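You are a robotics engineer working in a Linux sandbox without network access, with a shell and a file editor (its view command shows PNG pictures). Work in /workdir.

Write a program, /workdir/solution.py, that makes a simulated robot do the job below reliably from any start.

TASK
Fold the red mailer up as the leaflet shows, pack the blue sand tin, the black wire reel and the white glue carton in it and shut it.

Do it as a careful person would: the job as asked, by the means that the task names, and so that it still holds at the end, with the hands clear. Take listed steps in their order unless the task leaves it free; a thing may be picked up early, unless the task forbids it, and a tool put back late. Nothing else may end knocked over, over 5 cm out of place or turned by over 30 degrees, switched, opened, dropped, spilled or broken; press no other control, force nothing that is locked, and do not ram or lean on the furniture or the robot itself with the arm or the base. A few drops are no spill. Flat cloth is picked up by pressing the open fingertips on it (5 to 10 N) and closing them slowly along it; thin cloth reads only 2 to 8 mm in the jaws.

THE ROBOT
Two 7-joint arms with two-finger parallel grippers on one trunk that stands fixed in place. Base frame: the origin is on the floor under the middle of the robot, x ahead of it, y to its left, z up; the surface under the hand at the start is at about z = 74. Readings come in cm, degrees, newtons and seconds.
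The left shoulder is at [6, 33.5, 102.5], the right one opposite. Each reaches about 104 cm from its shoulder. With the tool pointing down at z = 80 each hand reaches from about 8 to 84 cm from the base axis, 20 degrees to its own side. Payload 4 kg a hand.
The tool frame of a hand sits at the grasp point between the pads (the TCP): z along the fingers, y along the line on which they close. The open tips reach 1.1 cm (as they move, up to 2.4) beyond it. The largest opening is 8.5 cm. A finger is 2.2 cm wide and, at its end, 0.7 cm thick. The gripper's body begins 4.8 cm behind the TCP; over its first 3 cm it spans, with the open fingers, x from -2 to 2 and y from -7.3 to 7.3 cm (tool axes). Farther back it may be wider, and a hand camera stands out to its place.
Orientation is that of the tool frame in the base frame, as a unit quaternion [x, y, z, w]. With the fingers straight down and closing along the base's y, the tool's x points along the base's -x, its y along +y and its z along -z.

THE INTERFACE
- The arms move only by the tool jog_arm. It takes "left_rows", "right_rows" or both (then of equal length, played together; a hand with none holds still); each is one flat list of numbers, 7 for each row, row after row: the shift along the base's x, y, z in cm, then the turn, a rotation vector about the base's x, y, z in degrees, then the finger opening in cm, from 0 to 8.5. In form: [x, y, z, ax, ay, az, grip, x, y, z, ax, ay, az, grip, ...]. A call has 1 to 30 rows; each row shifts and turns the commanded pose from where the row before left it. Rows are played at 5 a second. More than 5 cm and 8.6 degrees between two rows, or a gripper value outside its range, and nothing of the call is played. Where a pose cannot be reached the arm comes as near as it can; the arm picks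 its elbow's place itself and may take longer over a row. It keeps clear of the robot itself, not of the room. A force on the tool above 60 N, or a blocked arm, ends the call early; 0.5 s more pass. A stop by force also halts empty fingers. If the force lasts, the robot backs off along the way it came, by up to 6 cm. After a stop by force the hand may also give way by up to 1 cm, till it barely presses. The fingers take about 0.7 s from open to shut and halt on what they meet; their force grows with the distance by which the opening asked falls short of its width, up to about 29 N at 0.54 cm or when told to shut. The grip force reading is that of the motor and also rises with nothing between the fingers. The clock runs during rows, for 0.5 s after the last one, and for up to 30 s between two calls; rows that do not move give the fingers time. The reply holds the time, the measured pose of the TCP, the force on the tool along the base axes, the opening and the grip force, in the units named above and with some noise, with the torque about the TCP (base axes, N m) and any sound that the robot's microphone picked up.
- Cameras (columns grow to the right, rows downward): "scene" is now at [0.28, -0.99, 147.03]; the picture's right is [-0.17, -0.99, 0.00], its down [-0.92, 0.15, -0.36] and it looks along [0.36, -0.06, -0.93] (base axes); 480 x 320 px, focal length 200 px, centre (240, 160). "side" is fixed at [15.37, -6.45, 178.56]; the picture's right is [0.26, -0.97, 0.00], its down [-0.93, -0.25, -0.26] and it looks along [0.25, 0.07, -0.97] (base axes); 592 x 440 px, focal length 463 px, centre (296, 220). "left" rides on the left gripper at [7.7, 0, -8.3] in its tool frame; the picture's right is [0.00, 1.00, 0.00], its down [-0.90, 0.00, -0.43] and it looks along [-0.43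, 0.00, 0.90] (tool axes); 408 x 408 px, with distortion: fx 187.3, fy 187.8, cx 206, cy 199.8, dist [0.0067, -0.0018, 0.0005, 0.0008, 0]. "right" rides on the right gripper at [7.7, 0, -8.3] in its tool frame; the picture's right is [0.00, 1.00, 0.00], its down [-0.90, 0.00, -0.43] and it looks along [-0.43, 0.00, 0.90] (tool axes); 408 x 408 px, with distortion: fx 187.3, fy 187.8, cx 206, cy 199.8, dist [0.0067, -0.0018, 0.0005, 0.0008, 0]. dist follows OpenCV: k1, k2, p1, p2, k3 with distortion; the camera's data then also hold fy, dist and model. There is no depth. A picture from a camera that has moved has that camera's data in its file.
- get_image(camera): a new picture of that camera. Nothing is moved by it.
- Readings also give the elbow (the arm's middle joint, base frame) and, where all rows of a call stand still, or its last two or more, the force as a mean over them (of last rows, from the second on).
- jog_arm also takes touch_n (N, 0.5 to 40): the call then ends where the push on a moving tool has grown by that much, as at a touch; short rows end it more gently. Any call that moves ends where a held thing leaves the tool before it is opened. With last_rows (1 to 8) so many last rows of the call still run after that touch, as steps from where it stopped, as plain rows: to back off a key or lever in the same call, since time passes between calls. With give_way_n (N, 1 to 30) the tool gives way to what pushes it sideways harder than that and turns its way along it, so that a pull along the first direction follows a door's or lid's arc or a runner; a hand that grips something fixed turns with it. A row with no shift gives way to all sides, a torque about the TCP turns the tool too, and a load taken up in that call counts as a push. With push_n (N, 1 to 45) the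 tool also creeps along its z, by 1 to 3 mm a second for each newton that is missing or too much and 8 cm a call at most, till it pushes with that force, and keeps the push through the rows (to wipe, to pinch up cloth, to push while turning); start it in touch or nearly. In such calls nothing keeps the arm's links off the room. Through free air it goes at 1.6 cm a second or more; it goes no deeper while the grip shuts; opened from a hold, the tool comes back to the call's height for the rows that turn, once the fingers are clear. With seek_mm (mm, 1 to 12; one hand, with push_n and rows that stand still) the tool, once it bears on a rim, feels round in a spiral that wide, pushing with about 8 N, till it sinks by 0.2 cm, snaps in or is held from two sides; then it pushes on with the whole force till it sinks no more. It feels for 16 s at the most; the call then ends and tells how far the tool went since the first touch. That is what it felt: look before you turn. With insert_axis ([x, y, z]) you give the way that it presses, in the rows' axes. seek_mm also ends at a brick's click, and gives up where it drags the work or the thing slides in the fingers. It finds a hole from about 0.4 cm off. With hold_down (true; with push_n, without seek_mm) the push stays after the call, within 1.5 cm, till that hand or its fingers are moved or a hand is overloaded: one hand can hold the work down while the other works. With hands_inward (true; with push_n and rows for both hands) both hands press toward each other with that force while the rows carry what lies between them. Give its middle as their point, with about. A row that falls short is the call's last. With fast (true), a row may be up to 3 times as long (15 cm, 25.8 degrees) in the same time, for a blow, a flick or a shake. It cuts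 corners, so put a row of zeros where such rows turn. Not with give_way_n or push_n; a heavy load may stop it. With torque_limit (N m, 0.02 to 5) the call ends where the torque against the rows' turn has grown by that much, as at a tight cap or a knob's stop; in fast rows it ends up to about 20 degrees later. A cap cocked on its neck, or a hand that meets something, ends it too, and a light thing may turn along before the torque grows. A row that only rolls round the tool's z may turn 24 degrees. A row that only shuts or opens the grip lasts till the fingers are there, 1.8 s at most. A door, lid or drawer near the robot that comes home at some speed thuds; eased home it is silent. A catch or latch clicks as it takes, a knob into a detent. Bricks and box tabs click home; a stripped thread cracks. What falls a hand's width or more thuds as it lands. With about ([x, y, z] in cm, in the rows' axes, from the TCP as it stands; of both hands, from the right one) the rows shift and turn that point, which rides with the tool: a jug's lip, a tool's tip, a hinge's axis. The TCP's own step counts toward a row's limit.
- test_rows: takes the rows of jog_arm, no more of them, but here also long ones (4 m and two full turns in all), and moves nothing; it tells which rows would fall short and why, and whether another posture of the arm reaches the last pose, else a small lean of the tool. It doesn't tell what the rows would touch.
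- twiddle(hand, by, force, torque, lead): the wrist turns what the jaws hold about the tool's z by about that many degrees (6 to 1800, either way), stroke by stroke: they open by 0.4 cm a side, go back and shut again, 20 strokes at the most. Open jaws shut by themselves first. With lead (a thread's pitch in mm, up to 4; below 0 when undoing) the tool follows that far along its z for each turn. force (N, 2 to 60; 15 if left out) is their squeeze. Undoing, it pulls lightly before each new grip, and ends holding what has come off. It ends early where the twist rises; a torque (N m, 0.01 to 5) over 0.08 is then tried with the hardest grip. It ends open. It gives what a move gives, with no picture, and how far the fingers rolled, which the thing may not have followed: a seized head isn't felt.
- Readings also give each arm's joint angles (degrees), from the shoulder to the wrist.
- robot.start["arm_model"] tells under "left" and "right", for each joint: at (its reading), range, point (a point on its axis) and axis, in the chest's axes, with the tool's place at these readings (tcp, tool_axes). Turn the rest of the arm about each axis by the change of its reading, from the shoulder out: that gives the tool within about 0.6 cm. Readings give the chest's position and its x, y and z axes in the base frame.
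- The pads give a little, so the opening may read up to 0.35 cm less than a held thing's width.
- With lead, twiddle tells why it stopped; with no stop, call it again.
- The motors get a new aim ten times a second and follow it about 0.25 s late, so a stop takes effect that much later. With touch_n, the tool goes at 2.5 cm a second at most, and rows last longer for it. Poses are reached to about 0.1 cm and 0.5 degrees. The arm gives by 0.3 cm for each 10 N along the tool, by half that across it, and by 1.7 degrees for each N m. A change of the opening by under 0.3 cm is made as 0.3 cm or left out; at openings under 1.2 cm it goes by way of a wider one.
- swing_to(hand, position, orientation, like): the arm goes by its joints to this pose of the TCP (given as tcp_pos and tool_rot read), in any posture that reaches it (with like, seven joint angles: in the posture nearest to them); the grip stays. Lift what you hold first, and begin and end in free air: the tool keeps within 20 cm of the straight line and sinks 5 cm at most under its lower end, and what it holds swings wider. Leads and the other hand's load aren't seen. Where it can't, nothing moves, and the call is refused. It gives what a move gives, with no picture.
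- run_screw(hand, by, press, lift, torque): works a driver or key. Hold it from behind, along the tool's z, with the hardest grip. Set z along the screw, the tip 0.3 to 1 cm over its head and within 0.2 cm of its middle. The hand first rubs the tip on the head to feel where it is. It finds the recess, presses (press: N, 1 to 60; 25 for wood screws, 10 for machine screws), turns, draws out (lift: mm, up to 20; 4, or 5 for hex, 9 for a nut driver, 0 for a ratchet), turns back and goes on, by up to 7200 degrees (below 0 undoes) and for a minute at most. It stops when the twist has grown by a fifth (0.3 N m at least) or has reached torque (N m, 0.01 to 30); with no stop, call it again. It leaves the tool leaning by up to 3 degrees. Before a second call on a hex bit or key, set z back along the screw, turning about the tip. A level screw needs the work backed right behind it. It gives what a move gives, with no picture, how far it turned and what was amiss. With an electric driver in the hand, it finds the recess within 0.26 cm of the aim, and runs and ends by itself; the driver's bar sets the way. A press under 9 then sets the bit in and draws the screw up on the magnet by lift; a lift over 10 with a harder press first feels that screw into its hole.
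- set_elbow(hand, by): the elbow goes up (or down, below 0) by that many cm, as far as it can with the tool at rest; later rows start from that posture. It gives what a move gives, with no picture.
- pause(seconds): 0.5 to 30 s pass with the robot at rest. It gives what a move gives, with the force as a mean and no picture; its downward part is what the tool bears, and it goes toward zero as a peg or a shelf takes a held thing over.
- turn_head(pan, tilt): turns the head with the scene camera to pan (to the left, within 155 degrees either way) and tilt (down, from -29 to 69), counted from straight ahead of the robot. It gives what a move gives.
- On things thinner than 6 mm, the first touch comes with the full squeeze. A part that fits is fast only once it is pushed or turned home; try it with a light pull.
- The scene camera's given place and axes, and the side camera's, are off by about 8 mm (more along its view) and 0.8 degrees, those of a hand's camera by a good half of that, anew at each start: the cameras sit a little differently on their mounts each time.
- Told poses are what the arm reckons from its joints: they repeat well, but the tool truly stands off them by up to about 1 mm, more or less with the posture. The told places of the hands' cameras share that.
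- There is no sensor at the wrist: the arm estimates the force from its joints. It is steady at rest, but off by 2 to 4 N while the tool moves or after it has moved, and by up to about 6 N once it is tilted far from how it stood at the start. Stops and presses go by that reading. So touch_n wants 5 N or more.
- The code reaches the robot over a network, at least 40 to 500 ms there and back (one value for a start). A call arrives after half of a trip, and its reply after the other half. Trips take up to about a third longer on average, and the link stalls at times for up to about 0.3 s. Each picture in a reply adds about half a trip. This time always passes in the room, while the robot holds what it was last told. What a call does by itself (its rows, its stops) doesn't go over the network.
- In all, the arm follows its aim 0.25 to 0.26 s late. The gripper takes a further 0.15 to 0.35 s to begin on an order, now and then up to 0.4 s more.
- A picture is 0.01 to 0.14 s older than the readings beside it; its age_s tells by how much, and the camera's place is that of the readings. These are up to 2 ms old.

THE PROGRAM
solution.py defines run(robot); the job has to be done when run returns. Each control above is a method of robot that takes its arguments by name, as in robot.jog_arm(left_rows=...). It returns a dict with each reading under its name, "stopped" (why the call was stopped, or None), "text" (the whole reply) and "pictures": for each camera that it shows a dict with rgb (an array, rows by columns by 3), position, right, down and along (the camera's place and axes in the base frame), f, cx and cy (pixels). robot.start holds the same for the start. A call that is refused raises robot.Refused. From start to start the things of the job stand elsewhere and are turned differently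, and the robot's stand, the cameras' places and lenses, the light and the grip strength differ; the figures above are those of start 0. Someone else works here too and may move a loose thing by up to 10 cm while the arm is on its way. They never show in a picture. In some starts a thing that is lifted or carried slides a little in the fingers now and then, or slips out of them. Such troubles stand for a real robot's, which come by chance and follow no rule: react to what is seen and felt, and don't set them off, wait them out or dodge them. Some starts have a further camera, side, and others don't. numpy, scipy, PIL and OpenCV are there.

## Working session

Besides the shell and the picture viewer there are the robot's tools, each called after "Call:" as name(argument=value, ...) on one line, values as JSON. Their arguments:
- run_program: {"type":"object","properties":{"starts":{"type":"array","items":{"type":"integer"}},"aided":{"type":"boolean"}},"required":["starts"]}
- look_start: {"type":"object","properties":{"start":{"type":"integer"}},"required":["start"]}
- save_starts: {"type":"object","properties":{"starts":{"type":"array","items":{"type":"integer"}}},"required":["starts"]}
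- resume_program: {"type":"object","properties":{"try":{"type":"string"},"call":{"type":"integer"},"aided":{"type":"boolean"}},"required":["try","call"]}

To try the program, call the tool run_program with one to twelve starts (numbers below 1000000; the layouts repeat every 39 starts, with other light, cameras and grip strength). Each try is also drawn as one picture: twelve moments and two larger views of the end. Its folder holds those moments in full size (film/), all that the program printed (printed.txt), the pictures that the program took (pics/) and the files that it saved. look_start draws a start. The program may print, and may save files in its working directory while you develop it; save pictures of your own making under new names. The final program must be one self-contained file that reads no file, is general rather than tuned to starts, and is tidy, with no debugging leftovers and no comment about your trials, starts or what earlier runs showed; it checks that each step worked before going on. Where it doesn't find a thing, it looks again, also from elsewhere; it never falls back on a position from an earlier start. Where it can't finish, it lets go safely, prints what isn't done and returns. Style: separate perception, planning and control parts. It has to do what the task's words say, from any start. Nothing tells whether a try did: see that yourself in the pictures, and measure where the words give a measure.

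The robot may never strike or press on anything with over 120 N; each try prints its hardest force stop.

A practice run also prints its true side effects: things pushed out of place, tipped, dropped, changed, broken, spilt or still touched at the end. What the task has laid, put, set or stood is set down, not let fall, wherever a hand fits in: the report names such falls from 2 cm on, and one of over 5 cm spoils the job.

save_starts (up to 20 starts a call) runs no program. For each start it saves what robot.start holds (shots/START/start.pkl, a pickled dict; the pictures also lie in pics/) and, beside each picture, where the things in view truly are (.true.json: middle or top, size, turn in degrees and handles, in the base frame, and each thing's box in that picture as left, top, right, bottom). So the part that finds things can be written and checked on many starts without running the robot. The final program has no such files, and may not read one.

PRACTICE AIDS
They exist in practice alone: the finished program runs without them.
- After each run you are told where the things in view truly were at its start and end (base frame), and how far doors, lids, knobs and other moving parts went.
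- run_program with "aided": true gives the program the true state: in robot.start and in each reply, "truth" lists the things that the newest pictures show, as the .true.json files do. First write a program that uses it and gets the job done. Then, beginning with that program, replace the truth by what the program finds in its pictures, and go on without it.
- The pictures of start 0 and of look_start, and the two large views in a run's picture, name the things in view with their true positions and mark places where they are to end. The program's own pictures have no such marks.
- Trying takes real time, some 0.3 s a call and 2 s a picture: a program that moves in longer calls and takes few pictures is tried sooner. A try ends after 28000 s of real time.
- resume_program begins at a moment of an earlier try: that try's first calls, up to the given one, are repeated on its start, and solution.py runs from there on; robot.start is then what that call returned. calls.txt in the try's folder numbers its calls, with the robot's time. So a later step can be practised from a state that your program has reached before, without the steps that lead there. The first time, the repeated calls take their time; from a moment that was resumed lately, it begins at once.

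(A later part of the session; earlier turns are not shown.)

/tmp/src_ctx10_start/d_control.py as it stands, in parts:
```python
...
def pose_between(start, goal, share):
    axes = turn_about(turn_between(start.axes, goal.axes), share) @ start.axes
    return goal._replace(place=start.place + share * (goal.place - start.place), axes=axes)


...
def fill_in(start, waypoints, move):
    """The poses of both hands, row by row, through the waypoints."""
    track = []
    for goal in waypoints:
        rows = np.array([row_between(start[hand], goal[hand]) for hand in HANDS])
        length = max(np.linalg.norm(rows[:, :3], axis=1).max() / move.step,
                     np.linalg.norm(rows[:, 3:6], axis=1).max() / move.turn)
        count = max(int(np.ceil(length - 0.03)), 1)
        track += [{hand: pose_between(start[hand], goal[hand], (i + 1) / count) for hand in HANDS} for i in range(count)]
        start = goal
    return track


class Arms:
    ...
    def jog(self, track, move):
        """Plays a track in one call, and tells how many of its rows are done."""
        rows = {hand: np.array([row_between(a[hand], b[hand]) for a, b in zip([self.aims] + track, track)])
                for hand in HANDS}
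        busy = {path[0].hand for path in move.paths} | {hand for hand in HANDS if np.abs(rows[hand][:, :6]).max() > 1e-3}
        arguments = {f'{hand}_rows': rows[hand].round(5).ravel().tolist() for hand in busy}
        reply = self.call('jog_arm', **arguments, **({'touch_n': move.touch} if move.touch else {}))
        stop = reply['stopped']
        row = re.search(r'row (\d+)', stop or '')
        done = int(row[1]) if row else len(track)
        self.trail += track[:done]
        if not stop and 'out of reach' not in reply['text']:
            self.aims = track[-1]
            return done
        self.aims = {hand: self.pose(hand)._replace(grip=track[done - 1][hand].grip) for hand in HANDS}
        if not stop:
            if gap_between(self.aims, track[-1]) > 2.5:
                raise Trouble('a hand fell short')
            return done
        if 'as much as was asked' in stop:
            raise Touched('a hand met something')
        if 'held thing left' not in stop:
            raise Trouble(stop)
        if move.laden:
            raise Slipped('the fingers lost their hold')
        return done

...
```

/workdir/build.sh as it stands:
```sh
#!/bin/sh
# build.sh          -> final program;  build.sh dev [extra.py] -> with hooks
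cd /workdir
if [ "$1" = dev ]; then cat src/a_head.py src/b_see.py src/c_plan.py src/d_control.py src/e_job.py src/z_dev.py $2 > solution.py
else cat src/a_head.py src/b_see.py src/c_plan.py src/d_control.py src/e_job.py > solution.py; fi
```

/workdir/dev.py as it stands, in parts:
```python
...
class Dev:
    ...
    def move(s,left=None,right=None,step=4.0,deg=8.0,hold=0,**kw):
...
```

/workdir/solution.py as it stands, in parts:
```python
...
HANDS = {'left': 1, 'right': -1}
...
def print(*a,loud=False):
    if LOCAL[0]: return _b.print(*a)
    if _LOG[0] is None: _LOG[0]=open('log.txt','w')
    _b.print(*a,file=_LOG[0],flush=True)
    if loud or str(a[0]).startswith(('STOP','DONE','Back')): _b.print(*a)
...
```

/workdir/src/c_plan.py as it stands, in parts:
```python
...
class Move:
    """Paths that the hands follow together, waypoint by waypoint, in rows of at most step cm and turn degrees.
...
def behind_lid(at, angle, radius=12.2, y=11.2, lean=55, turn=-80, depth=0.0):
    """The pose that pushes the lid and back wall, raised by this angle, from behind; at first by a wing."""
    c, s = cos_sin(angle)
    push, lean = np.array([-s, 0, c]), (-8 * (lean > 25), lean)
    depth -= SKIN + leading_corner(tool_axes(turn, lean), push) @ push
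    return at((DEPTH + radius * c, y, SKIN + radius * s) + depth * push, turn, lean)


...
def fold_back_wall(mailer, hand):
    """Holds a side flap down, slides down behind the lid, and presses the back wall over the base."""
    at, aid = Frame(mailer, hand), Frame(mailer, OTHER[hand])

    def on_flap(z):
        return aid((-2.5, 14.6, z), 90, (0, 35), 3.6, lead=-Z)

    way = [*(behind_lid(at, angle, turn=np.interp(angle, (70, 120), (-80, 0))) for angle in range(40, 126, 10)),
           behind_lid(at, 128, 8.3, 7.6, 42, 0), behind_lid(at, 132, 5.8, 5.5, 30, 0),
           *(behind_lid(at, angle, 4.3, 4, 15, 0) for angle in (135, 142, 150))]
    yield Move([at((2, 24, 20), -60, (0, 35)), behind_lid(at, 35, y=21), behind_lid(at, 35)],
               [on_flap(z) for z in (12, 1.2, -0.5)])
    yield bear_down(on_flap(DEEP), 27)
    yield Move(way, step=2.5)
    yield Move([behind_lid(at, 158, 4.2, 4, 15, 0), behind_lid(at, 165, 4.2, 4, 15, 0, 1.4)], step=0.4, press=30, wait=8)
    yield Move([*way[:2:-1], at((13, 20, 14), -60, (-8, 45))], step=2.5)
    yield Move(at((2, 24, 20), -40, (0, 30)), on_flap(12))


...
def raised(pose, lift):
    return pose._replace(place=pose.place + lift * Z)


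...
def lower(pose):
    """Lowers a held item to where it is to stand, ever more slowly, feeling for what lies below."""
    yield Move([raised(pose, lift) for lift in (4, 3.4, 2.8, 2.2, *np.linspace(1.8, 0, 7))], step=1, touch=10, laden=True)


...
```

```bash
cd /workdir; cat src/b_see.py; ./build.sh; python -m pyflakes solution.py 2>&1 | head; awk 'length>120{print FILENAME": "FNR": "length}' solution.py
```

```text
# ======================================================================================
# Perception
# ======================================================================================

PRISMS = [np.array([(x, y, z) for x, y in panel.outline for z in (-SKIN, SKIN)]) for panel in PANELS.values()]
CORNERS = np.vstack(PRISMS)
CORNER_PANEL = np.repeat(np.arange(len(PRISMS)), [len(prism) for prism in PRISMS])
PANEL_STARTS = np.cumsum([len(prism) for prism in PRISMS])[:-1]
PLACE = {'x': 2.0, 'y': 2.0, 'heading': 6.0}       # with their usual doubts
TEMPLATE_REACH = 4.2

Room = namedtuple('Room', 'near far right left')
Found = namedtuple('Found', 'place heading score')


def mount_keys(camera):
    """The names of a camera's mounting errors: three shifts and three turns."""
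    return [(camera, i) for i in range(6)]


def sample(image, pixels):
    """The image's values at these (column, row) places; zero outside it."""
    pixels = np.clip(pixels - 0.5, -1e4, 1e4).astype(np.float32)
    return cv2.remap(image, pixels[..., 0], pixels[..., 1], cv2.INTER_LINEAR)


def near(mask, reach):
    """The pixels within so many pixels of a mask."""
    return cv2.distanceTransform((~mask).astype(np.uint8), cv2.DIST_L2, 3) <= reach


class View:
    """A picture with its camera, and what the colour of each pixel tells."""

    def __init__(self, camera, picture):
        self.camera = camera
        self.place = np.array(picture['position'], float)
        self.axes = Rotation.from_matrix([picture[key] for key in ('right', 'down', 'along')]).as_matrix()
        self.focal = np.array([picture['f'], picture.get('fy', picture['f'])])
        self.centre = np.array([picture['cx'], picture['cy']])
        self.distortion = picture.get('dist', np.zeros(5))
        self.rgb = cv2.GaussianBlur(np.asarray(picture['rgb'], np.float32)[..., :3], (0, 0), 0.7)
        r, g, b = cv2.split(self.rgb)
        red = (r - g > 0.28 * (r + g) + 4) & (g - b < 0.12 * (r + g) + 2)
        table = (g > 1.12 * r + 4) & (g > 1.03 * b)
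        down, across = (np.indices(r.shape).T - self.centre[::-1]).T / self.focal[0]
        fingers = (camera in HANDS) & ((down > 0.19) | (down > 0.08) & (np.abs(across) < 0.09))
        hidden = (self.rgb.max(axis=2) < 48) & (fingers | (camera not in HANDS))
        cut_edge = (r > g) & near(red, 5) & near(table, 6)
        self.redness = r - g
        self.inside = np.select([red | cut_edge, hidden], [1.0, 0.0], -1.0).astype(np.float32)
        self.table = table.astype(np.float32)
        self.card = np.select([red, table, hidden], [1.0, -1.0, 0.0], -0.4).astype(np.float32)
        self.clear = (~fingers).astype(np.float32)

    def project(self, points, mounts):
        """Where points of the base frame lie in the picture, given the camera's mounting errors."""
        error = np.array([mounts.get(key, 0.0) for key in mount_keys(self.camera)])
        seen = (points - self.place) @ (turn_about(error[3:]) @ self.axes).T + error[:3]
        u, v = (np.clip(seen[..., i] / np.maximum(seen[..., 2], 0.5), -3, 3) for i in (0, 1))
        k1, k2, p1, p2, k3 = self.distortion
        r2 = np.minimum(u * u + v * v, 3.0)
        radial = 1 + r2 * (k1 + r2 * (k2 + r2 * k3))
        bent = np.stack([u * radial + 2 * p1 * u * v + p2 * (r2 + 2 * u * u),
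                         v * radial + 2 * p2 * u * v + p1 * (r2 + 2 * v * v)], axis=-1)
        return bent * self.focal + self.centre

    def ground_point(self, pixel, height):
        """About where the ray through a pixel meets a level plane."""
        ray = np.append((pixel - self.centre) / self.focal, 1) @ self.axes
        return self.place + ray * (height - self.place[2]) / min(ray[2], -0.1)


def on_panels(placed, panel, local):
    axes, origins = placed
    return np.einsum('nij,nj->ni', axes[panel], local) + origins[panel]


def silhouette(view, mailer, placed):
    """The mask of the modelled mailer in a view, and each panel's corners with their hull."""
    mask = np.zeros(view.card.shape, np.uint8)
    pixels = view.project(on_panels(placed, CORNER_PANEL, CORNERS), mailer).astype(np.float32)
    hulls = []
    for corners in np.split(pixels, PANEL_STARTS):
        hull = cv2.convexHull(corners, returnPoints=False).ravel()
        cv2.fillConvexPoly(mask, ((corners[hull] - 0.5) * 8).round().astype(np.int32), 1, shift=3)
        hulls.append((corners, hull))
    return mask, hulls


def overlap(views, mailer):
    """How much red the modelled mailer covers, less what else it covers, in pixels."""
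    placed = place_panels(mailer)
    return sum(float(view.card[silhouette(view, mailer, placed)[0] > 0].sum()) for view in views)


def match_outline(view, mailer, span):
    """Points of the model's outline, each with the red edge found within span pixels across it.

    Returns their panels, places on the panels, normals and edge pixels, and how many could have shown.
    """
    placed = place_panels(mailer)
    mask, hulls = silhouette(view, mailer, placed)
    panel, local, normal = [], [], []
    for i, (corners, hull) in enumerate(hulls):
        for a, b in zip(hull, np.roll(hull, -1)):
            along = corners[b] - corners[a]
            count = min(int(np.hypot(*along) / 3), 60)
            for share in (np.arange(count) + 0.5) / max(count, 1):
                panel.append(i)
                local.append(PRISMS[i][a] + share * (PRISMS[i][b] - PRISMS[i][a]))
                normal.append(np.array([along[1], -along[0]]) / np.hypot(*along))
    panel, local, normal = np.array(panel, int), np.reshape(local, (-1, 3)), np.reshape(normal, (-1, 2))
    if len(panel) == 0:
        return panel, local, normal, normal, 0
    pixels = view.project(on_panels(placed, panel, local), mailer)
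    steps = np.arange(-span - 2.5, span + 3, 0.5)
    lines = pixels[:, None] + steps[:, None] * normal[:, None]
    beside = (steps >= 2) & (steps <= 4)
    card, redness = sample(view.inside, lines), sample(view.redness, lines)
    could_show = ((sample(mask, lines)[:, beside].max(axis=1) == 0)
                  & (np.abs(card[:, np.abs(steps) == 3]).min(axis=1) > 0.5))
    fall = redness[:, :-2] - redness[:, 2:]
    before, here, after = fall[:, 3:-5], fall[:, 4:-4], fall[:, 5:-3]
    edge = (card[:, :-10] > 0.5) & (card[:, 10:] < -0.5) & (here >= before) & (here > after) & (here > 6)
    best = np.arange(len(panel)), np.argmax(np.where(edge, here, 0), axis=1)
    curve = np.minimum(before[best] - 2 * here[best] + after[best], -1e-3)
    offset = steps[5:-5][best[1]] + 0.25 * (before[best] - after[best]) / curve
    keep = could_show & edge.any(axis=1)
    found = pixels + offset[:, None] * normal
    return panel[keep], local[keep], normal[keep], found[keep], int(could_show.sum())


def fit_outline(views, mailer, doubts, spans=(7, 5, 3, 2, 2)):
    """Fits the values named in doubts (name: standard deviation) to the red edges in the views.

    Returns the fitted mailer and the share of its outline that lies on such an edge.
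    """
    names, sigma = list(doubts), np.array(list(doubts.values()))
    start = np.array([mailer.get(name, 0.0) for name in names])
    change = np.zeros(len(names))

    def changed(by):
        return {**mailer, **dict(zip(names, start + by * sigma))}

    def misses(by):
        model = changed(by)
        placed = place_panels(model)
        return np.concatenate([((view.project(on_panels(placed, panel, local), model) - found) * normal).sum(axis=1)
                               for view, (panel, local, normal, found, _) in zip(views, matches)])

    for span in spans:
        matches = [match_outline(view, changed(change), span) for view in views]
        miss = misses(change)
        slopes = np.stack([(misses(change + 0.01 * unit) - miss) / 0.01 for unit in np.eye(len(names))], axis=1)
        step = np.zeros(len(names))
        for _ in range(4):
            weights = 0.3 / (1 + ((miss + slopes @ step) / (0.3 * span)) ** 2)
            weighted = slopes.T * weights
            step = -np.linalg.solve(weighted @ slopes + np.eye(len(names)), weighted @ miss + change)
        change = change + step
    could_show = sum(match[-1] for match in matches)
    return changed(change), np.sum(np.abs(misses(change)) < 1.5) / max(could_show, 60)


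def climb(views, mailer, step):
    """Shifts and turns the model in ever smaller steps for as long as it covers more red."""
    best = overlap(views, mailer)
    while step > 0.2:
        trials = [{**mailer, name: mailer[name] + sign * step * doubt / 2}
                  for name, doubt in PLACE.items() for sign in (-1, 1)]
        scores = [overlap(views, trial) for trial in trials]
        if max(scores) > best:
            best, mailer = max(scores), trials[int(np.argmax(scores))]
        else:
            step /= 2
    return mailer


def search_mailer(views, mailer):
    """Looks for the mailer, folded as it is, round the largest red patch of each view."""
    trials = []
    for view in views:
        count, _, stats, centres = cv2.connectedComponentsWithStats((view.card > 0.5).astype(np.uint8))
        if count < 2:
            continue
        patch = centres[1 + np.argmax(stats[1:, cv2.CC_STAT_AREA])]
        for heading in range(-180, 180, 15):
            trial = {**mailer, 'x': 0.0, 'y': 0.0, 'heading': heading}
            middle = on_panels(place_panels(trial), CORNER_PANEL, CORNERS).mean(axis=0)
            trial['x'], trial['y'], _ = view.ground_point(patch, middle[2]) - middle
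            trials.append(trial)
    trials.sort(key=lambda trial: -overlap(views, trial))
    return max((climb(views, trial, 4.0) for trial in trials[:6] + [mailer]), key=lambda trial: overlap(views, trial))


def scan_folds(views, mailer, folds):
    """Tries each of these folds at all angles; a fold that doesn't show stays as it is thought to be."""
    for name in folds:
        angles = mailer[name] + np.arange(-176, 177, 4.0)
        angles = angles[(angles > -85) & (angles < 170)]
        scores = [overlap(views, {**mailer, name: angle}) - min(12 * abs(angle - mailer[name]), 90) for angle in angles]
        mailer = {**mailer, name: angles[int(np.argmax(scores))]}
    return mailer


def track_mailer(views, mailer, worked):
    """Where the mailer is now and how far the folds worked on went; also how well that fits."""
    doubts = {**PLACE, **dict.fromkeys(FOLDS, 2.0), 'base': 0.1, **dict.fromkeys(worked, 8.0)}
    fits = []
    for guess in (lambda: mailer, lambda: search_mailer(views, mailer)):
        model = scan_folds(views, guess(), worked)
        model = scan_folds(views, climb(views, model, 1.0), worked)
        fits.append(fit_outline(views, model, doubts))
        if fits[-1][1] > 0.7:
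            break
    return max(fits, key=lambda fit: fit[1])


def calibrate(views, mailer):
    """Fits the cameras' mounting errors together with the place of the flat blank."""
    doubts = dict(PLACE)
    for camera in sorted({view.camera for view in views}):
        doubts.update(zip(mount_keys(camera), [0.5] * 6 if camera in HANDS else [1.0] * 6))
    return fit_outline(views, mailer, doubts, (10, 8, 6, 4, 3, 2, 2))


def level_grid(x_range, y_range, cell, height):
    x, y = np.meshgrid(np.arange(*x_range, cell), np.arange(*y_range, cell), indexing='ij')
    return np.stack([x, y, np.full_like(x, height, float)], axis=-1)


def find_room(views, mailer):
    """The limits of the bare table round the mailer: its front edge, and what stands behind and beside."""
    grid = level_grid((0.0, 120.0), (-80.0, 80.0), 0.5, TABLE)
    bare = (np.max([sample(view.table, view.project(grid, mailer)) for view in views], axis=0) > 0.5).astype(np.uint8)
    corners = (on_panels(place_panels(mailer), CORNER_PANEL, CORNERS) - grid[0, 0])[:, 1::-1] / 0.5
    blank = np.zeros_like(bare)
    for panel in np.split(corners.round().astype(np.int32), PANEL_STARTS):
        cv2.fillConvexPoly(blank, cv2.convexHull(panel), 1)
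    taken = cv2.morphologyEx(1 - (bare | blank), cv2.MORPH_OPEN, np.ones((5, 5), np.uint8)) > 0
    x, y = grid[taken][:, 0], grid[taken][:, 1]
    aside = y - mailer['y']
    near = x[(np.abs(aside) < 15) & (x < mailer['x'])].max(initial=0.0)
    far = x[(np.abs(aside) < 15) & (x > mailer['x'] + FLAP_REACH)].min(initial=120.0)
    between = (x > near + 4) & (x < min(far - 4, mailer['x'] + LID_REACH))
    return Room(near, far, y[between & (aside < 0)].max(initial=-80.0), y[between & (aside > 0)].min(initial=80.0))


def item_headings(item):
    return [0] if item.round else range(-90, 90, 4)


def item_templates(item, cell):
    """For each heading of an item: its top's inside, and its outline's normals as three products."""
    size = int(TEMPLATE_REACH / cell)
    x, y = np.mgrid[-size:size + 1, -size:size + 1] * cell
    for heading in item_headings(item):
        c, s = cos_sin(heading)
        outside = np.hypot(x, y) - item.length / 2 if item.round else np.maximum(
            np.abs(c * x + s * y) - item.length / 2, np.abs(c * y - s * x) - item.width / 2)
        nx, ny = np.gradient(outside, cell)
        line = np.exp(-(outside / cell) ** 2)
        inside = (outside < -0.25).astype(float)
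        yield inside / inside.sum(), [line * part / line.sum() for part in (nx * nx, 2 * nx * ny, ny * ny)]


def item_scores(view, mounts, name, grid, cell):
    """How much each cell of a level grid looks like the middle of an item's top, for each heading."""
    def mean(image, kernel):
        return cv2.filter2D(image.astype(np.float32), -1, kernel / 1.0)

    pixels = view.project(grid, mounts)
    rgb, clear = sample(view.rgb, pixels), sample(view.clear, pixels) > 0.99
    r, g, b = cv2.split(rgb)
    light = np.log(np.maximum(g, b) + 10)
    gx, gy = np.gradient(cv2.GaussianBlur(light, (0, 0), 0.1 / cell), cell)
    power = gx * gx + gy * gy + 0.3 ** 2
    edges = [clear * part / power for part in (gx * gx, gx * gy, gy * gy)]
    plain = rgb.max(axis=2) - rgb.min(axis=2) < 0.22 * rgb.max(axis=2) + 6
    blue = b - np.maximum(r, g) > 0.22 * b + 8
    white = plain & (rgb.min(axis=2) > 135)
    orange = (r > 150) & (g > 0.45 * r) & (b < 0.6 * r)
    scores = []
    for inside, outline in item_templates(GOODS[name], cell):
        if name == 'black wire reel':
            hub = np.clip((mean(light, inside) - cv2.GaussianBlur(light, (0, 0), 0.2 / cell)) / 0.3, 0, 1)
            looks = mean(plain & (rgb.max(axis=2) < 135), inside) * (0.4 + 0.6 * hub)
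        elif name == 'blue sand tin':
            looks = np.minimum(mean(white | blue, inside) / 0.8, 1) * np.clip(mean(blue, inside) / 0.06, 0.3, 1)
        else:
            looks = np.minimum(mean(white | orange, inside) / 0.7, 1) * (1 - np.minimum(mean(blue, inside) / 0.1, 1))
        scores.append(looks * sum(mean(edge, part) for edge, part in zip(edges, outline)))
    return np.array(scores)


def match_item(views, mounts, name, region, cell, level):
    """The best place for the middle of an item that stands on a level, within a region's x and y ranges."""
    item, rim = GOODS[name], int(TEMPLATE_REACH / cell)
    grid = level_grid(*(np.array(region) + (-rim * cell, rim * cell)), cell, level + item.height)
    scores = np.mean([item_scores(view, mounts, name, grid, cell) for view in views], axis=0)[:, rim:-rim, rim:-rim]
    k, i, j = np.unravel_index(np.argmax(scores), scores.shape)
    return Found(grid[rim + i, rim + j] - item.height * Z, item_headings(item)[k], scores[k, i, j])


def find_item(views, mounts, name, region, cell):
    """Finds an item on the board, or on the table if that is what shows round it."""
    found = match_item(views, mounts, name, region, cell, TABLE + BOARD)
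    ring = found.place + 3.9 * np.array([[(*cos_sin(angle), 0) for angle in range(0, 360, 5)]])
    bare = np.mean([sample(view.table, view.project(ring, mounts)) for view in views])
    return match_item(views, mounts, name, region, cell, TABLE) if bare > 0.3 else found


def square_round(place, reach):
    return [(value - reach, value + reach) for value in place[:2]]

python3.13: No module named pyflakes
solution.py: 687: 121
solution.py: 899: 122
solution.py: 1078: 121
solution.py: 1193: 121
```

```bash
cd /workdir; python - <<'E'
def rep(p,old,new):
    s=open(p).read(); assert s.count(old)==1,(old,s.count(old)); open(p,'w').write(s.replace(old,new))
rep('src/c_plan.py',"""    yield Move([behind_lid(at, 158, 4.2, 4, 15, 0), behind_lid(at, 165, 4.2, 4, 15, 0, 1.4)], step=0.4, press=30, wait=8)""",
"""    yield Move([behind_lid(at, 158, 4.2, 4, 15, 0), behind_lid(at, 165, 4.2, 4, 15, 0, 1.4)],
               step=0.4, press=30, wait=8)""")
rep('src/c_plan.py',"""    yield Move([raised(pose, lift) for lift in (4, 3.4, 2.8, 2.2, *np.linspace(1.8, 0, 7))], step=1, touch=10, laden=True)""",
"""    lifts = 4, 3.4, 2.8, 2.2, *np.linspace(1.8, 0, 7)
    yield Move([raised(pose, lift) for lift in lifts], step=1, touch=10, laden=True)""")
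rep('src/d_control.py',"""        track += [{hand: pose_between(start[hand], goal[hand], (i + 1) / count) for hand in HANDS} for i in range(count)]""",
"""        track += [{hand: pose_between(start[hand], goal[hand], (i + 1) / count) for hand in HANDS}
                  for i in range(count)]""")
rep('src/d_control.py',"""        busy = {path[0].hand for path in move.paths} | {hand for hand in HANDS if np.abs(rows[hand][:, :6]).max() > 1e-3}""",
"""        busy = {hand for hand in HANDS if np.abs(rows[hand][:, :6]).max() > 1e-3}
        busy |= {path[0].hand for path in move.paths}""")
E
./build.sh; awk 'length>120{print FILENAME": "FNR": "length}' solution.py
cat > lint.py <<'E'
import ast,collections
src=open('solution.py').read(); t=ast.parse(src)
loads=collections.Counter(n.id for n in ast.walk(t) if isinstance(n,ast.Name) and isinstance(n.ctx,ast.Load))
attrs=collections.Counter(n.attr for n in ast.walk(t) if isinstance(n,ast.Attribute) and isinstance(n.ctx,ast.Load))
for n in ast.walk(t):
    if isinstance(n,(ast.FunctionDef,ast.ClassDef)) and not loads[n.name] and not attrs[n.name] and not n.name.startswith('__'): print('unused def',n.name)
    if isinstance(n,ast.Name) and isinstance(n.ctx,ast.Store) and not loads[n.id] and n.id!='_': print('unused name',n.id,n.lineno)
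    if isinstance(n,ast.Attribute) and isinstance(n.ctx,ast.Store) and not attrs[n.attr]: print('unused attr',n.attr)
    if isinstance(n,ast.FunctionDef):
        l={m.id for m in ast.walk(n) if isinstance(m,ast.Name) and isinstance(m.ctx,ast.Load)}
        for a in n.args.args:
            if a.arg not in l and a.arg not in('self','_'): print('unused arg',n.name,a.arg)
        for m in ast.walk(n):
            if isinstance(m,ast.Name) and isinstance(m.ctx,ast.Store) and m.id not in l and m.id!='_': print('unused local',n.name,m.id)
    if isinstance(n,(ast.Import,ast.ImportFrom)):
        for a in n.names:
            if not loads[a.asname or a.name]: print('unused import',a.name)
E
python lint.py; wc solution.py; cp solution.py /tmp/final_v1.py
```

```text
unused def run
 1469  9016 72633 solution.py
```

Call:
run_program(starts=[117,118,119,120,121,122,123,124,125,126])

```text
start 117: the program ran to its end; ended at 809 s after 380 calls; force stops 0; side effects: none; picture: runs/034_start117/film.png
truly, at the start (base frame, cm): red mailer middle [34.1, 18.1, 74.1], turned -68.0 degrees; blue sand tin middle [34.9, -17.8, 76.5], turned 176.0 degrees; red mailer inside top [34.4, 18.2, 74.3], turned -68.0 degrees; black wire reel middle [34.3, -25.4, 76.3], turned 176.0 degrees; white glue carton middle [33.8, -32.4, 76.3], turned 176.0 degrees; red mailer right lid wing middle [53.7, 14.7, 74.1], turned to 0.0 degrees (shut 90.0, open 0.0); red mailer right back ear middle [46.1, 10.5, 74.1], turned to 0.0 degrees (shut 90.0, open 0.0); red mailer lid middle [49.8, 24.3, 74.1], turned to -0.0 degrees (shut 90.0, open 0.0); red mailer back wall middle [42.0, 21.2, 74.1], turned to -0.0 degrees (shut 90.0, open 0.0); mailer leaflet middle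 [75.7, 19.8, 87.3], turned -92.0 degrees; red mailer tuck flap middle [57.3, 27.2, 74.1], turned to -0.0 degrees (shut 90.0, open 0.0); refill goods board middle [34.4, -25.0, 74.5], turned 176.0 degrees; red mailer right outer wall middle [38.5, 6.7, 74.1], turned to -0.0 degrees (shut 90.0, open 0.0); red mailer right wall top middle [39.7, 3.6, 74.1], turned to 0.0 degrees (shut 90.0, open 0.0); red mailer right inner wall middle [40.9, 0.7, 74.1], turned to 0.0 degrees (shut 90.0, open 0.0); red mailer left lid wing middle [46.1, 33.9, 74.1], turned to 0.0 degrees (shut 90.0, open 0.0)
truly, at the end (base frame, cm): red mailer middle [49.1, 12.0, 74.1], turned -180.0 degrees; blue sand tin middle [45.0, 9.5, 75.8], turned -134.0 degrees; red mailer inside top [49.1, 11.6, 74.3], turned -180.0 degrees; black wire reel middle [51.7, 9.5, 75.6], turned 174.0 degrees; white glue carton middle [48.9, 14.8, 75.6], turned -180.0 degrees; red mailer back wall middle [49.1, 6.5, 77.1], turned to 91.2 degrees (shut 90.0, open 0.0); red mailer front wall middle [49.0, 17.7, 77.0], turned to 89.2 degrees (shut 90.0, open 0.0); red mailer tuck flap middle [49.0, 17.4, 76.9], turned to 88.3 degrees (shut 90.0, open 0.0); red mailer lid middle [49.1, 12.0, 79.7], turned to 91.2 degrees (shut 90.0, open 0.0); red mailer right wall top middle [40.1, 12.0, 80.0], turned to 88.6 degrees (shut 90.0, open 0.0); red mailer left wall top middle [58.1, 12.1, 80.0], turned to 90.3 degrees (shut 90.0, open 0.0); red mailer right back ear middle [40.1, 8.9, 76.9], turned to 89.5 degrees (shut 90.0, open 0.0); red mailer left back ear middle [58.1, 9.0, 76.9], turned to 89.5 degrees (shut 90.0, open 0.0); red mailer left front ear middle [58.1, 15.3, 77.0], turned to 89.5 degrees (shut 90.0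, open 0.0); red mailer right front ear middle [40.0, 15.2, 77.0], turned to 89.5 degrees (shut 90.0, open 0.0); red mailer right lid wing middle [40.8, 12.0, 77.6], turned to 88.9 degrees (shut 90.0, open 0.0)
truly, parts that move: red mailer right lid wing turns from 90 (shut) to 0 (open) degrees: 0 at the start, -3.3 to 153.4 on the way, 88.9 at the end; red mailer right back ear turns from 90 (shut) to 0 (open) degrees: 0 at the start, -65.6 to 149.2 on the way, 89.5 at the end; red mailer lid turns from 90 (shut) to 0 (open) degrees: -0 at the start, -8.2 to 91.2 on the way, 91.2 at the end; red mailer back wall turns from 90 (shut) to 0 (open) degrees: -0 at the start, -0 to 158.4 on the way, 91.2 at the end; red mailer tuck flap turns from 90 (shut) to 0 (open) degrees: -0 at the start, -0.2 to 113.1 on the way, 88.3 at the end; red mailer right outer wall turns from 90 (shut) to 0 (open) degrees: -0 at the start, -0.2 to 90.5 on the way, 89.5 at the end; red mailer right wall top turns from 90 (shut) to 0 (open) degrees: 0 at the start, 0 to 99.2 on the way, 88.6 at the end; red mailer right inner wall turns from 90 (shut) to 0 (open) degrees: 0 at the start, 0 to 109.4 on the way, 90.7 at the end
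Backing off: the fingers lost their hold
Backing off: a hand fell short
The mailer is folded, packed and shut.

start 118: the program ran to its end; ended at 791 s after 358 calls; force stops 0; side effects: none; picture: runs/034_start118/film.png
truly, at the start (base frame, cm): red mailer middle [50.2, 17.8, 74.1], turned -72.0 degrees; blue sand tin middle [52.8, -14.7, 76.5], turned -174.0 degrees; red mailer inside top [50.5, 18.0, 74.3], turned -72.0 degrees; black wire reel middle [53.6, -22.2, 76.3], turned -174.0 degrees; white glue carton middle [54.4, -29.3, 76.3], turned -174.0 degrees; refill goods board middle [53.6, -21.8, 74.5], turned -174.0 degrees; red mailer left outer wall middle [46.4, 29.5, 74.1], turned to -0.0 degrees (shut 90.0, open 0.0); red mailer back wall middle [58.3, 20.5, 74.1], turned to -0.0 degrees (shut 90.0, open 0.0); red mailer front wall middle [42.1, 15.2, 74.1], turned to 0.0 degrees (shut 90.0, open 0.0); red mailer left back ear middle [54.7, 31.4, 74.1], turned to 0.0 degrees (shut 90.0, open 0.0); red mailer left wall top middle [45.4, 32.6, 74.1], turned to 0.0 degrees (shut 90.0, open 0.0); red mailer left front ear middle [38.6, 26.2, 74.1], turned to -0.0 degrees (shut 90.0, open 0.0); red mailer left inner wall middle [44.4, 35.6, 74.1], turned to 0.0 degrees (shut 90.0, open 0.0); red mailer right outer wall middle [53.9, 6.2, 74.1], turned to -0.0 degrees (shut 90.0, open 0.0); red mailer lid middle [66.3, 23.1, 74.1], turned to -0.0 degrees (shut 90.0, open 0.0); red mailer left lid wing middle [63.2, 32.9, 74.1], turned to 0.0 degrees (shut 90.0, open 0.0)
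truly, at the end (base frame, cm): red mailer middle [50.1, 14.6, 74.1], turned 180.0 degrees; blue sand tin middle [45.9, 11.9, 75.8], turned -102.0 degrees; red mailer inside top [50.1, 14.2, 74.3], turned 180.0 degrees; black wire reel middle [52.7, 11.9, 75.6], turned -134.0 degrees; white glue carton middle [50.1, 17.1, 75.6], turned -180.0 degrees; red mailer back wall middle [50.1, 9.0, 77.1], turned to 91.3 degrees (shut 90.0, open 0.0); red mailer front wall middle [50.1, 20.3, 77.0], turned to 89.2 degrees (shut 90.0, open 0.0); red mailer tuck flap middle [50.1, 20.0, 76.9], turned to 88.4 degrees (shut 90.0, open 0.0); red mailer lid middle [50.1, 14.5, 79.7], turned to 91.2 degrees (shut 90.0, open 0.0); red mailer left wall top middle [59.1, 14.6, 80.0], turned to 85.5 degrees (shut 90.0, open 0.0); red mailer right wall top middle [41.0, 14.6, 79.9], turned to 92.2 degrees (shut 90.0, open 0.0); red mailer left front ear middle [59.1, 17.8, 77.0], turned to 89.5 degrees (shut 90.0, open 0.0); red mailer left back ear middle [59.1, 11.5, 76.9], turned to 89.5 degrees (shut 90.0, open 0.0); red mailer right front ear middle [41.1, 17.8, 77.0], turned to 89.5 degrees (shut 90.0, open 0.0); red mailer right back ear middle [41.1, 11.5, 76.9], turned to 89.5 degrees (shut 90.0, open 0.0); red mailer left lid wing middle [58.2, 14.5, 77.6], turned to 91.2 degrees (shut 90.0, open 0.0)
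truly, parts that move: red mailer left outer wall turns from 90 (shut) to 0 (open) degrees: -0 at the start, -0 to 90.5 on the way, 89.5 at the end; red mailer back wall turns from 90 (shut) to 0 (open) degrees: -0 at the start, -0 to 161.5 on the way, 91.3 at the end; red mailer front wall turns from 90 (shut) to 0 (open) degrees: 0 at the start, 0 to 161.7 on the way, 89.2 at the end; red mailer left back ear turns from 90 (shut) to 0 (open) degrees: 0 at the start, -75.6 to 150.1 on the way, 89.5 at the end; red mailer left wall top turns from 90 (shut) to 0 (open) degrees: 0 at the start, 0 to 98.9 on the way, 85.5 at the end; red mailer left front ear turns from 90 (shut) to 0 (open) degrees: -0 at the start, -78.9 to 145.1 on the way, 89.5 at the end; red mailer left inner wall turns from 90 (shut) to 0 (open) degrees: 0 at the start, 0 to 109.2 on the way, 93.7 at the end; red mailer right outer wall turns from 90 (shut) to 0 (open) degrees: -0 at the start, -0.2 to 90.5 on the way, 89.5 at the end
Backing off: the fingers lost their hold
The mailer is folded, packed and shut.

start 119: the program ran to its end; ended at 783 s after 367 calls; force stops 0; side effects: none; picture: runs/034_start119/film.png
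truly, at the start (base frame, cm): red mailer middle [62.6, 13.9, 74.1], turned -86.0 degrees; blue sand tin middle [56.4, -23.0, 76.5], turned -85.0 degrees; red mailer inside top [63.0, 13.9, 74.3], turned -86.0 degrees; black wire reel middle [63.9, -22.3, 76.3], turned -85.0 degrees; white glue carton middle [71.0, -21.7, 76.3], turned -85.0 degrees; red mailer left front ear middle [53.4, 24.7, 74.1], turned to -0.0 degrees (shut 90.0, open 0.0); red mailer front wall middle [54.1, 13.3, 74.1], turned to 0.0 degrees (shut 90.0, open 0.0); red mailer left outer wall middle [61.7, 26.1, 74.1], turned to -0.0 degrees (shut 90.0, open 0.0); red mailer left wall top middle [61.5, 29.3, 74.1], turned to 0.0 degrees (shut 90.0, open 0.0); refill goods board middle [63.5, -22.4, 74.5], turned -85.0 degrees; red mailer left inner wall middle [61.2, 32.5, 74.1], turned to 0.0 degrees (shut 90.0, open 0.0); red mailer right front ear middle [55.1, 1.8, 74.1], turned to -0.0 degrees (shut 90.0, open 0.0); red mailer left back ear middle [70.2, 26.0, 74.1], turned to 0.0 degrees (shut 90.0, open 0.0); red mailer back wall middle [71.2, 14.5, 74.1], turned to -0.0 degrees (shut 90.0, open 0.0); red mailer right outer wall middle [63.5, 1.7, 74.1], turned to -0.0 degrees (shut 90.0, open 0.0); red mailer right inner wall middle [64.0, -4.7, 74.1], turned to 0.0 degrees (shut 90.0, open 0.0)
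truly, at the end (base frame, cm): red mailer middle [59.6, 20.2, 74.1], turned 180.0 degrees; blue sand tin middle [55.4, 17.5, 75.8], turned -14.0 degrees; red mailer inside top [59.6, 19.8, 74.3], turned 180.0 degrees; black wire reel middle [62.1, 17.7, 75.6], turned -22.0 degrees; white glue carton middle [59.5, 22.8, 75.6], turned 1.0 degrees; red mailer back wall middle [59.6, 14.6, 77.1], turned to 91.3 degrees (shut 90.0, open 0.0); red mailer front wall middle [59.6, 25.9, 77.0], turned to 89.1 degrees (shut 90.0, open 0.0); red mailer tuck flap middle [59.6, 25.6, 76.9], turned to 88.4 degrees (shut 90.0, open 0.0); red mailer lid middle [59.6, 20.2, 79.7], turned to 91.1 degrees (shut 90.0, open 0.0); red mailer left wall top middle [68.6, 20.2, 80.0], turned to 86.1 degrees (shut 90.0, open 0.0); red mailer right wall top middle [50.6, 20.2, 80.0], turned to 88.0 degrees (shut 90.0, open 0.0); red mailer right front ear middle [50.6, 23.4, 77.0], turned to 89.5 degrees (shut 90.0, open 0.0); red mailer left front ear middle [68.6, 23.4, 77.0], turned to 89.5 degrees (shut 90.0, open 0.0); red mailer left back ear middle [68.6, 17.1, 76.9], turned to 89.5 degrees (shut 90.0, open 0.0); red mailer right back ear middle [50.6, 17.1, 76.9], turned to 89.5 degrees (shut 90.0, open 0.0); red mailer left lid wing middle [67.8, 20.1, 77.6], turned to 90.2 degrees (shut 90.0, open 0.0)
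truly, parts that move: red mailer left front ear turns from 90 (shut) to 0 (open) degrees: -0 at the start, -78.9 to 145.2 on the way, 89.5 at the end; red mailer front wall turns from 90 (shut) to 0 (open) degrees: 0 at the start, 0 to 161.3 on the way, 89.1 at the end; red mailer left outer wall turns from 90 (shut) to 0 (open) degrees: -0 at the start, -0 to 90.5 on the way, 89.5 at the end; red mailer left wall top turns from 90 (shut) to 0 (open) degrees: 0 at the start, -0.1 to 99.2 on the way, 86.1 at the end; red mailer left inner wall turns from 90 (shut) to 0 (open) degrees: 0 at the start, -0.1 to 108 on the way, 93.2 at the end; red mailer right front ear turns from 90 (shut) to 0 (open) degrees: -0 at the start, -78.9 to 145.1 on the way, 89.5 at the end; red mailer left back ear turns from 90 (shut) to 0 (open) degrees: 0 at the start, -78.3 to 153.6 on the way, 89.5 at the end; red mailer back wall turns from 90 (shut) to 0 (open) degrees: -0 at the start, -0 to 162.3 on the way, 91.3 at the end
Backing off: the black wire reel is not in the hand
The mailer is folded, packed and shut.

start 120: the program ran to its end; ended at 764 s after 341 calls; force stops 0; side effects: none; picture: runs/034_start120/film.png
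truly, at the start (base frame, cm): red mailer middle [43.4, 2.7, 74.1], turned -98.0 degrees; blue sand tin middle [37.9, -31.5, 76.5], turned -63.0 degrees; red mailer inside top [43.8, 2.7, 74.3], turned -98.0 degrees; black wire reel middle [44.6, -28.1, 76.3], turned -63.0 degrees; white glue carton middle [51.0, -24.9, 76.3], turned -63.0 degrees; refill goods board middle [44.3, -28.3, 74.5], turned -63.0 degrees; red mailer left outer wall middle [45.2, 14.9, 74.1], turned to -0.0 degrees (shut 90.0, open 0.0); red mailer back wall middle [51.9, 1.5, 74.1], turned to -0.0 degrees (shut 90.0, open 0.0); red mailer left back ear middle [53.4, 12.9, 74.1], turned to 0.0 degrees (shut 90.0, open 0.0); red mailer front wall middle [35.0, 3.9, 74.1], turned to 0.0 degrees (shut 90.0, open 0.0); red mailer left wall top middle [45.7, 18.1, 74.1], turned to 0.0 degrees (shut 90.0, open 0.0); red mailer left front ear middle [36.7, 15.3, 74.1], turned to -0.0 degrees (shut 90.0, open 0.0); red mailer left inner wall middle [46.1, 21.2, 74.1], turned to 0.0 degrees (shut 90.0, open 0.0); red mailer lid middle [60.2, 0.3, 74.1], turned to -0.0 degrees (shut 90.0, open 0.0); red mailer right outer wall middle [41.7, -9.4, 74.1], turned to -0.0 degrees (shut 90.0, open 0.0); red mailer left lid wing middle [61.8, 10.5, 74.1], turned to 0.0 degrees (shut 90.0, open 0.0)
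truly, at the end (base frame, cm): red mailer middle [49.2, 12.0, 74.1], turned 180.0 degrees; blue sand tin middle [44.9, 9.5, 75.8], turned 8.0 degrees; red mailer inside top [49.2, 11.6, 74.3], turned 180.0 degrees; black wire reel middle [51.7, 9.5, 75.6], turned 7.0 degrees; white glue carton middle [49.0, 14.4, 75.6], turned 0.0 degrees; red mailer back wall middle [49.2, 6.4, 77.1], turned to 91.2 degrees (shut 90.0, open 0.0); red mailer front wall middle [49.2, 17.7, 77.0], turned to 89.2 degrees (shut 90.0, open 0.0); red mailer tuck flap middle [49.2, 17.4, 76.9], turned to 88.3 degrees (shut 90.0, open 0.0); red mailer lid middle [49.2, 11.9, 79.7], turned to 91.2 degrees (shut 90.0, open 0.0); red mailer left wall top middle [58.2, 11.9, 80.0], turned to 88.1 degrees (shut 90.0, open 0.0); red mailer right wall top middle [40.2, 12.0, 79.9], turned to 92.1 degrees (shut 90.0, open 0.0); red mailer right front ear middle [40.2, 15.2, 77.0], turned to 89.5 degrees (shut 90.0, open 0.0); red mailer left back ear middle [58.2, 8.8, 76.9], turned to 89.5 degrees (shut 90.0, open 0.0); red mailer left front ear middle [58.2, 15.1, 77.0], turned to 89.5 degrees (shut 90.0, open 0.0); red mailer right back ear middle [40.1, 8.9, 76.9], turned to 89.5 degrees (shut 90.0, open 0.0); red mailer left lid wing middle [57.3, 11.9, 77.6], turned to 90.8 degrees (shut 90.0, open 0.0)
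truly, parts that move: red mailer left outer wall turns from 90 (shut) to 0 (open) degrees: -0 at the start, -0 to 90.5 on the way, 89.5 at the end; red mailer back wall turns from 90 (shut) to 0 (open) degrees: -0 at the start, -0 to 161.9 on the way, 91.2 at the end; red mailer left back ear turns from 90 (shut) to 0 (open) degrees: 0 at the start, -76.9 to 151.1 on the way, 89.5 at the end; red mailer front wall turns from 90 (shut) to 0 (open) degrees: 0 at the start, 0 to 161.8 on the way, 89.2 at the end; red mailer left wall top turns from 90 (shut) to 0 (open) degrees: 0 at the start, 0 to 99.2 on the way, 88.1 at the end; red mailer left front ear turns from 90 (shut) to 0 (open) degrees: -0 at the start, -78.9 to 147.2 on the way, 89.5 at the end; red mailer left inner wall turns from 90 (shut) to 0 (open) degrees: 0 at the start, 0 to 110.1 on the way, 91.1 at the end; red mailer lid turns from 90 (shut) to 0 (open) degrees: -0 at the start, -14.3 to 91.2 on the way, 91.2 at the end
The mailer is folded, packed and shut.

start 121: the program ran to its end; ended at 781 s after 326 calls; force stops 0; side effects: none; picture: runs/034_start121/film.png
truly, at the start (base frame, cm): red mailer middle [41.6, 12.5, 74.1], turned -123.0 degrees; blue sand tin middle [38.9, -18.9, 76.5], turned -144.0 degrees; red mailer inside top [41.9, 12.3, 74.3], turned -123.0 degrees; black wire reel middle [43.4, -25.1, 76.3], turned -144.0 degrees; white glue carton middle [47.6, -30.8, 76.3], turned -144.0 degrees; red mailer back wall middle [48.8, 7.9, 74.1], turned to -0.0 degrees (shut 90.0, open 0.0); red mailer lid middle [55.9, 3.3, 74.1], turned to -0.0 degrees (shut 90.0, open 0.0); red mailer left lid wing middle [61.5, 12.0, 74.1], turned to 0.0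 degrees (shut 90.0, open 0.0); red mailer left back ear middle [54.9, 17.6, 74.1], turned to 0.0 degrees (shut 90.0, open 0.0); red mailer tuck flap middle [62.6, -1.0, 74.1], turned to -0.0 degrees (shut 90.0, open 0.0); refill goods board middle [43.2, -24.8, 74.5], turned -144.0 degrees; red mailer right lid wing middle [50.4, -5.4, 74.1], turned to 0.0 degrees (shut 90.0, open 0.0); red mailer right back ear middle [42.5, -1.7, 74.1], turned to 0.0 degrees (shut 90.0, open 0.0); red mailer left outer wall middle [48.2, 22.8, 74.1], turned to -0.0 degrees (shut 90.0, open 0.0); red mailer left wall top middle [49.9, 25.5, 74.1], turned to 0.0 degrees (shut 90.0, open 0.0); red mailer right outer wall middle [35.0, 2.1, 74.1], turned to -0.0 degrees (shut 90.0, open 0.0)
truly, at the end (base frame, cm): red mailer middle [49.0, 11.9, 74.1], turned 179.0 degrees; blue sand tin middle [44.8, 9.4, 75.8], turned -45.0 degrees; red mailer inside top [49.0, 11.5, 74.3], turned 179.0 degrees; black wire reel middle [51.6, 9.5, 75.6], turned -45.0 degrees; red mailer back wall middle [48.9, 6.4, 77.1], turned to 91.2 degrees (shut 90.0, open 0.0); red mailer front wall middle [49.0, 17.6, 77.0], turned to 89.2 degrees (shut 90.0, open 0.0); red mailer tuck flap middle [49.0, 17.3, 76.9], turned to 88.3 degrees (shut 90.0, open 0.0); red mailer lid middle [49.0, 11.9, 79.7], turned to 91.2 degrees (shut 90.0, open 0.0); red mailer left wall top middle [58.0, 11.9, 80.0], turned to 88.6 degrees (shut 90.0, open 0.0); red mailer right wall top middle [39.9, 12.0, 80.0], turned to 90.4 degrees (shut 90.0, open 0.0); red mailer left back ear middle [57.9, 8.8, 76.9], turned to 89.5 degrees (shut 90.0, open 0.0); red mailer right front ear middle [40.0, 15.2, 77.0], turned to 89.5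 degrees (shut 90.0, open 0.0); red mailer left front ear middle [58.0, 15.1, 77.0], turned to 89.5 degrees (shut 90.0, open 0.0); red mailer right back ear middle [39.9, 8.9, 76.9], turned to 89.5 degrees (shut 90.0, open 0.0); red mailer left lid wing middle [57.2, 11.8, 77.6], turned to 88.9 degrees (shut 90.0, open 0.0); red mailer right lid wing middle [40.8, 12.0, 77.6], turned to 91.5 degrees (shut 90.0, open 0.0)
truly, parts that move: red mailer back wall turns from 90 (shut) to 0 (open) degrees: -0 at the start, -0.2 to 162.2 on the way, 91.2 at the end; red mailer lid turns from 90 (shut) to 0 (open) degrees: -0 at the start, -14.9 to 91.2 on the way, 91.2 at the end; red mailer left lid wing turns from 90 (shut) to 0 (open) degrees: 0 at the start, 0 to 152.7 on the way, 88.9 at the end; red mailer left back ear turns from 90 (shut) to 0 (open) degrees: 0 at the start, -78 to 147 on the way, 89.5 at the end; red mailer tuck flap turns from 90 (shut) to 0 (open) degrees: -0 at the start, -0 to 113.8 on the way, 88.3 at the end; red mailer right lid wing turns from 90 (shut) to 0 (open) degrees: 0 at the start, -3.8 to 157.4 on the way, 91.5 at the end; red mailer right back ear turns from 90 (shut) to 0 (open) degrees: 0 at the start, -78 to 150.7 on the way, 89.5 at the end; red mailer left outer wall turns from 90 (shut) to 0 (open) degrees: -0 at the start, -0 to 90.5 on the way, 89.5 at the end
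The mailer is folded, packed and shut.

start 122: the program ran to its end; ended at 827 s after 348 calls; force stops 0; side effects: none; picture: runs/034_start122/film.png
truly, at the start (base frame, cm): red mailer middle [60.2, 13.9, 74.1], turned -77.0 degrees; blue sand tin middle [73.5, -23.0, 76.5], turned 93.0 degrees; red mailer inside top [60.6, 14.0, 74.3], turned -77.0 degrees; black wire reel middle [65.9, -23.4, 76.3], turned 93.0 degrees; white glue carton middle [58.8, -23.8, 76.3], turned 93.0 degrees; red mailer left front ear middle [49.5, 23.2, 74.1], turned to -0.0 degrees (shut 90.0, open 0.0); red mailer front wall middle [51.9, 12.0, 74.1], turned to 0.0 degrees (shut 90.0, open 0.0); red mailer left outer wall middle [57.5, 25.8, 74.1], turned to -0.0 degrees (shut 90.0, open 0.0); red mailer left wall top middle [56.8, 29.0, 74.1], turned to 0.0 degrees (shut 90.0, open 0.0); red mailer left inner wall middle [56.1, 32.1, 74.1], turned to 0.0 degrees (shut 90.0, open 0.0); red mailer left back ear middle [65.9, 26.9, 74.1], turned to 0.0 degrees (shut 90.0, open 0.0); red mailer back wall middle [68.6, 15.8, 74.1], turned to -0.0 degrees (shut 90.0, open 0.0); refill goods board middle [66.3, -23.4, 74.5], turned 93.0 degrees; red mailer right front ear middle [54.5, 0.8, 74.1], turned to -0.0 degrees (shut 90.0, open 0.0); red mailer right outer wall middle [62.9, 1.9, 74.1], turned to -0.0 degrees (shut 90.0, open 0.0); red mailer right wall top middle [63.6, -1.2, 74.1], turned to 0.0 degrees (shut 90.0, open 0.0)
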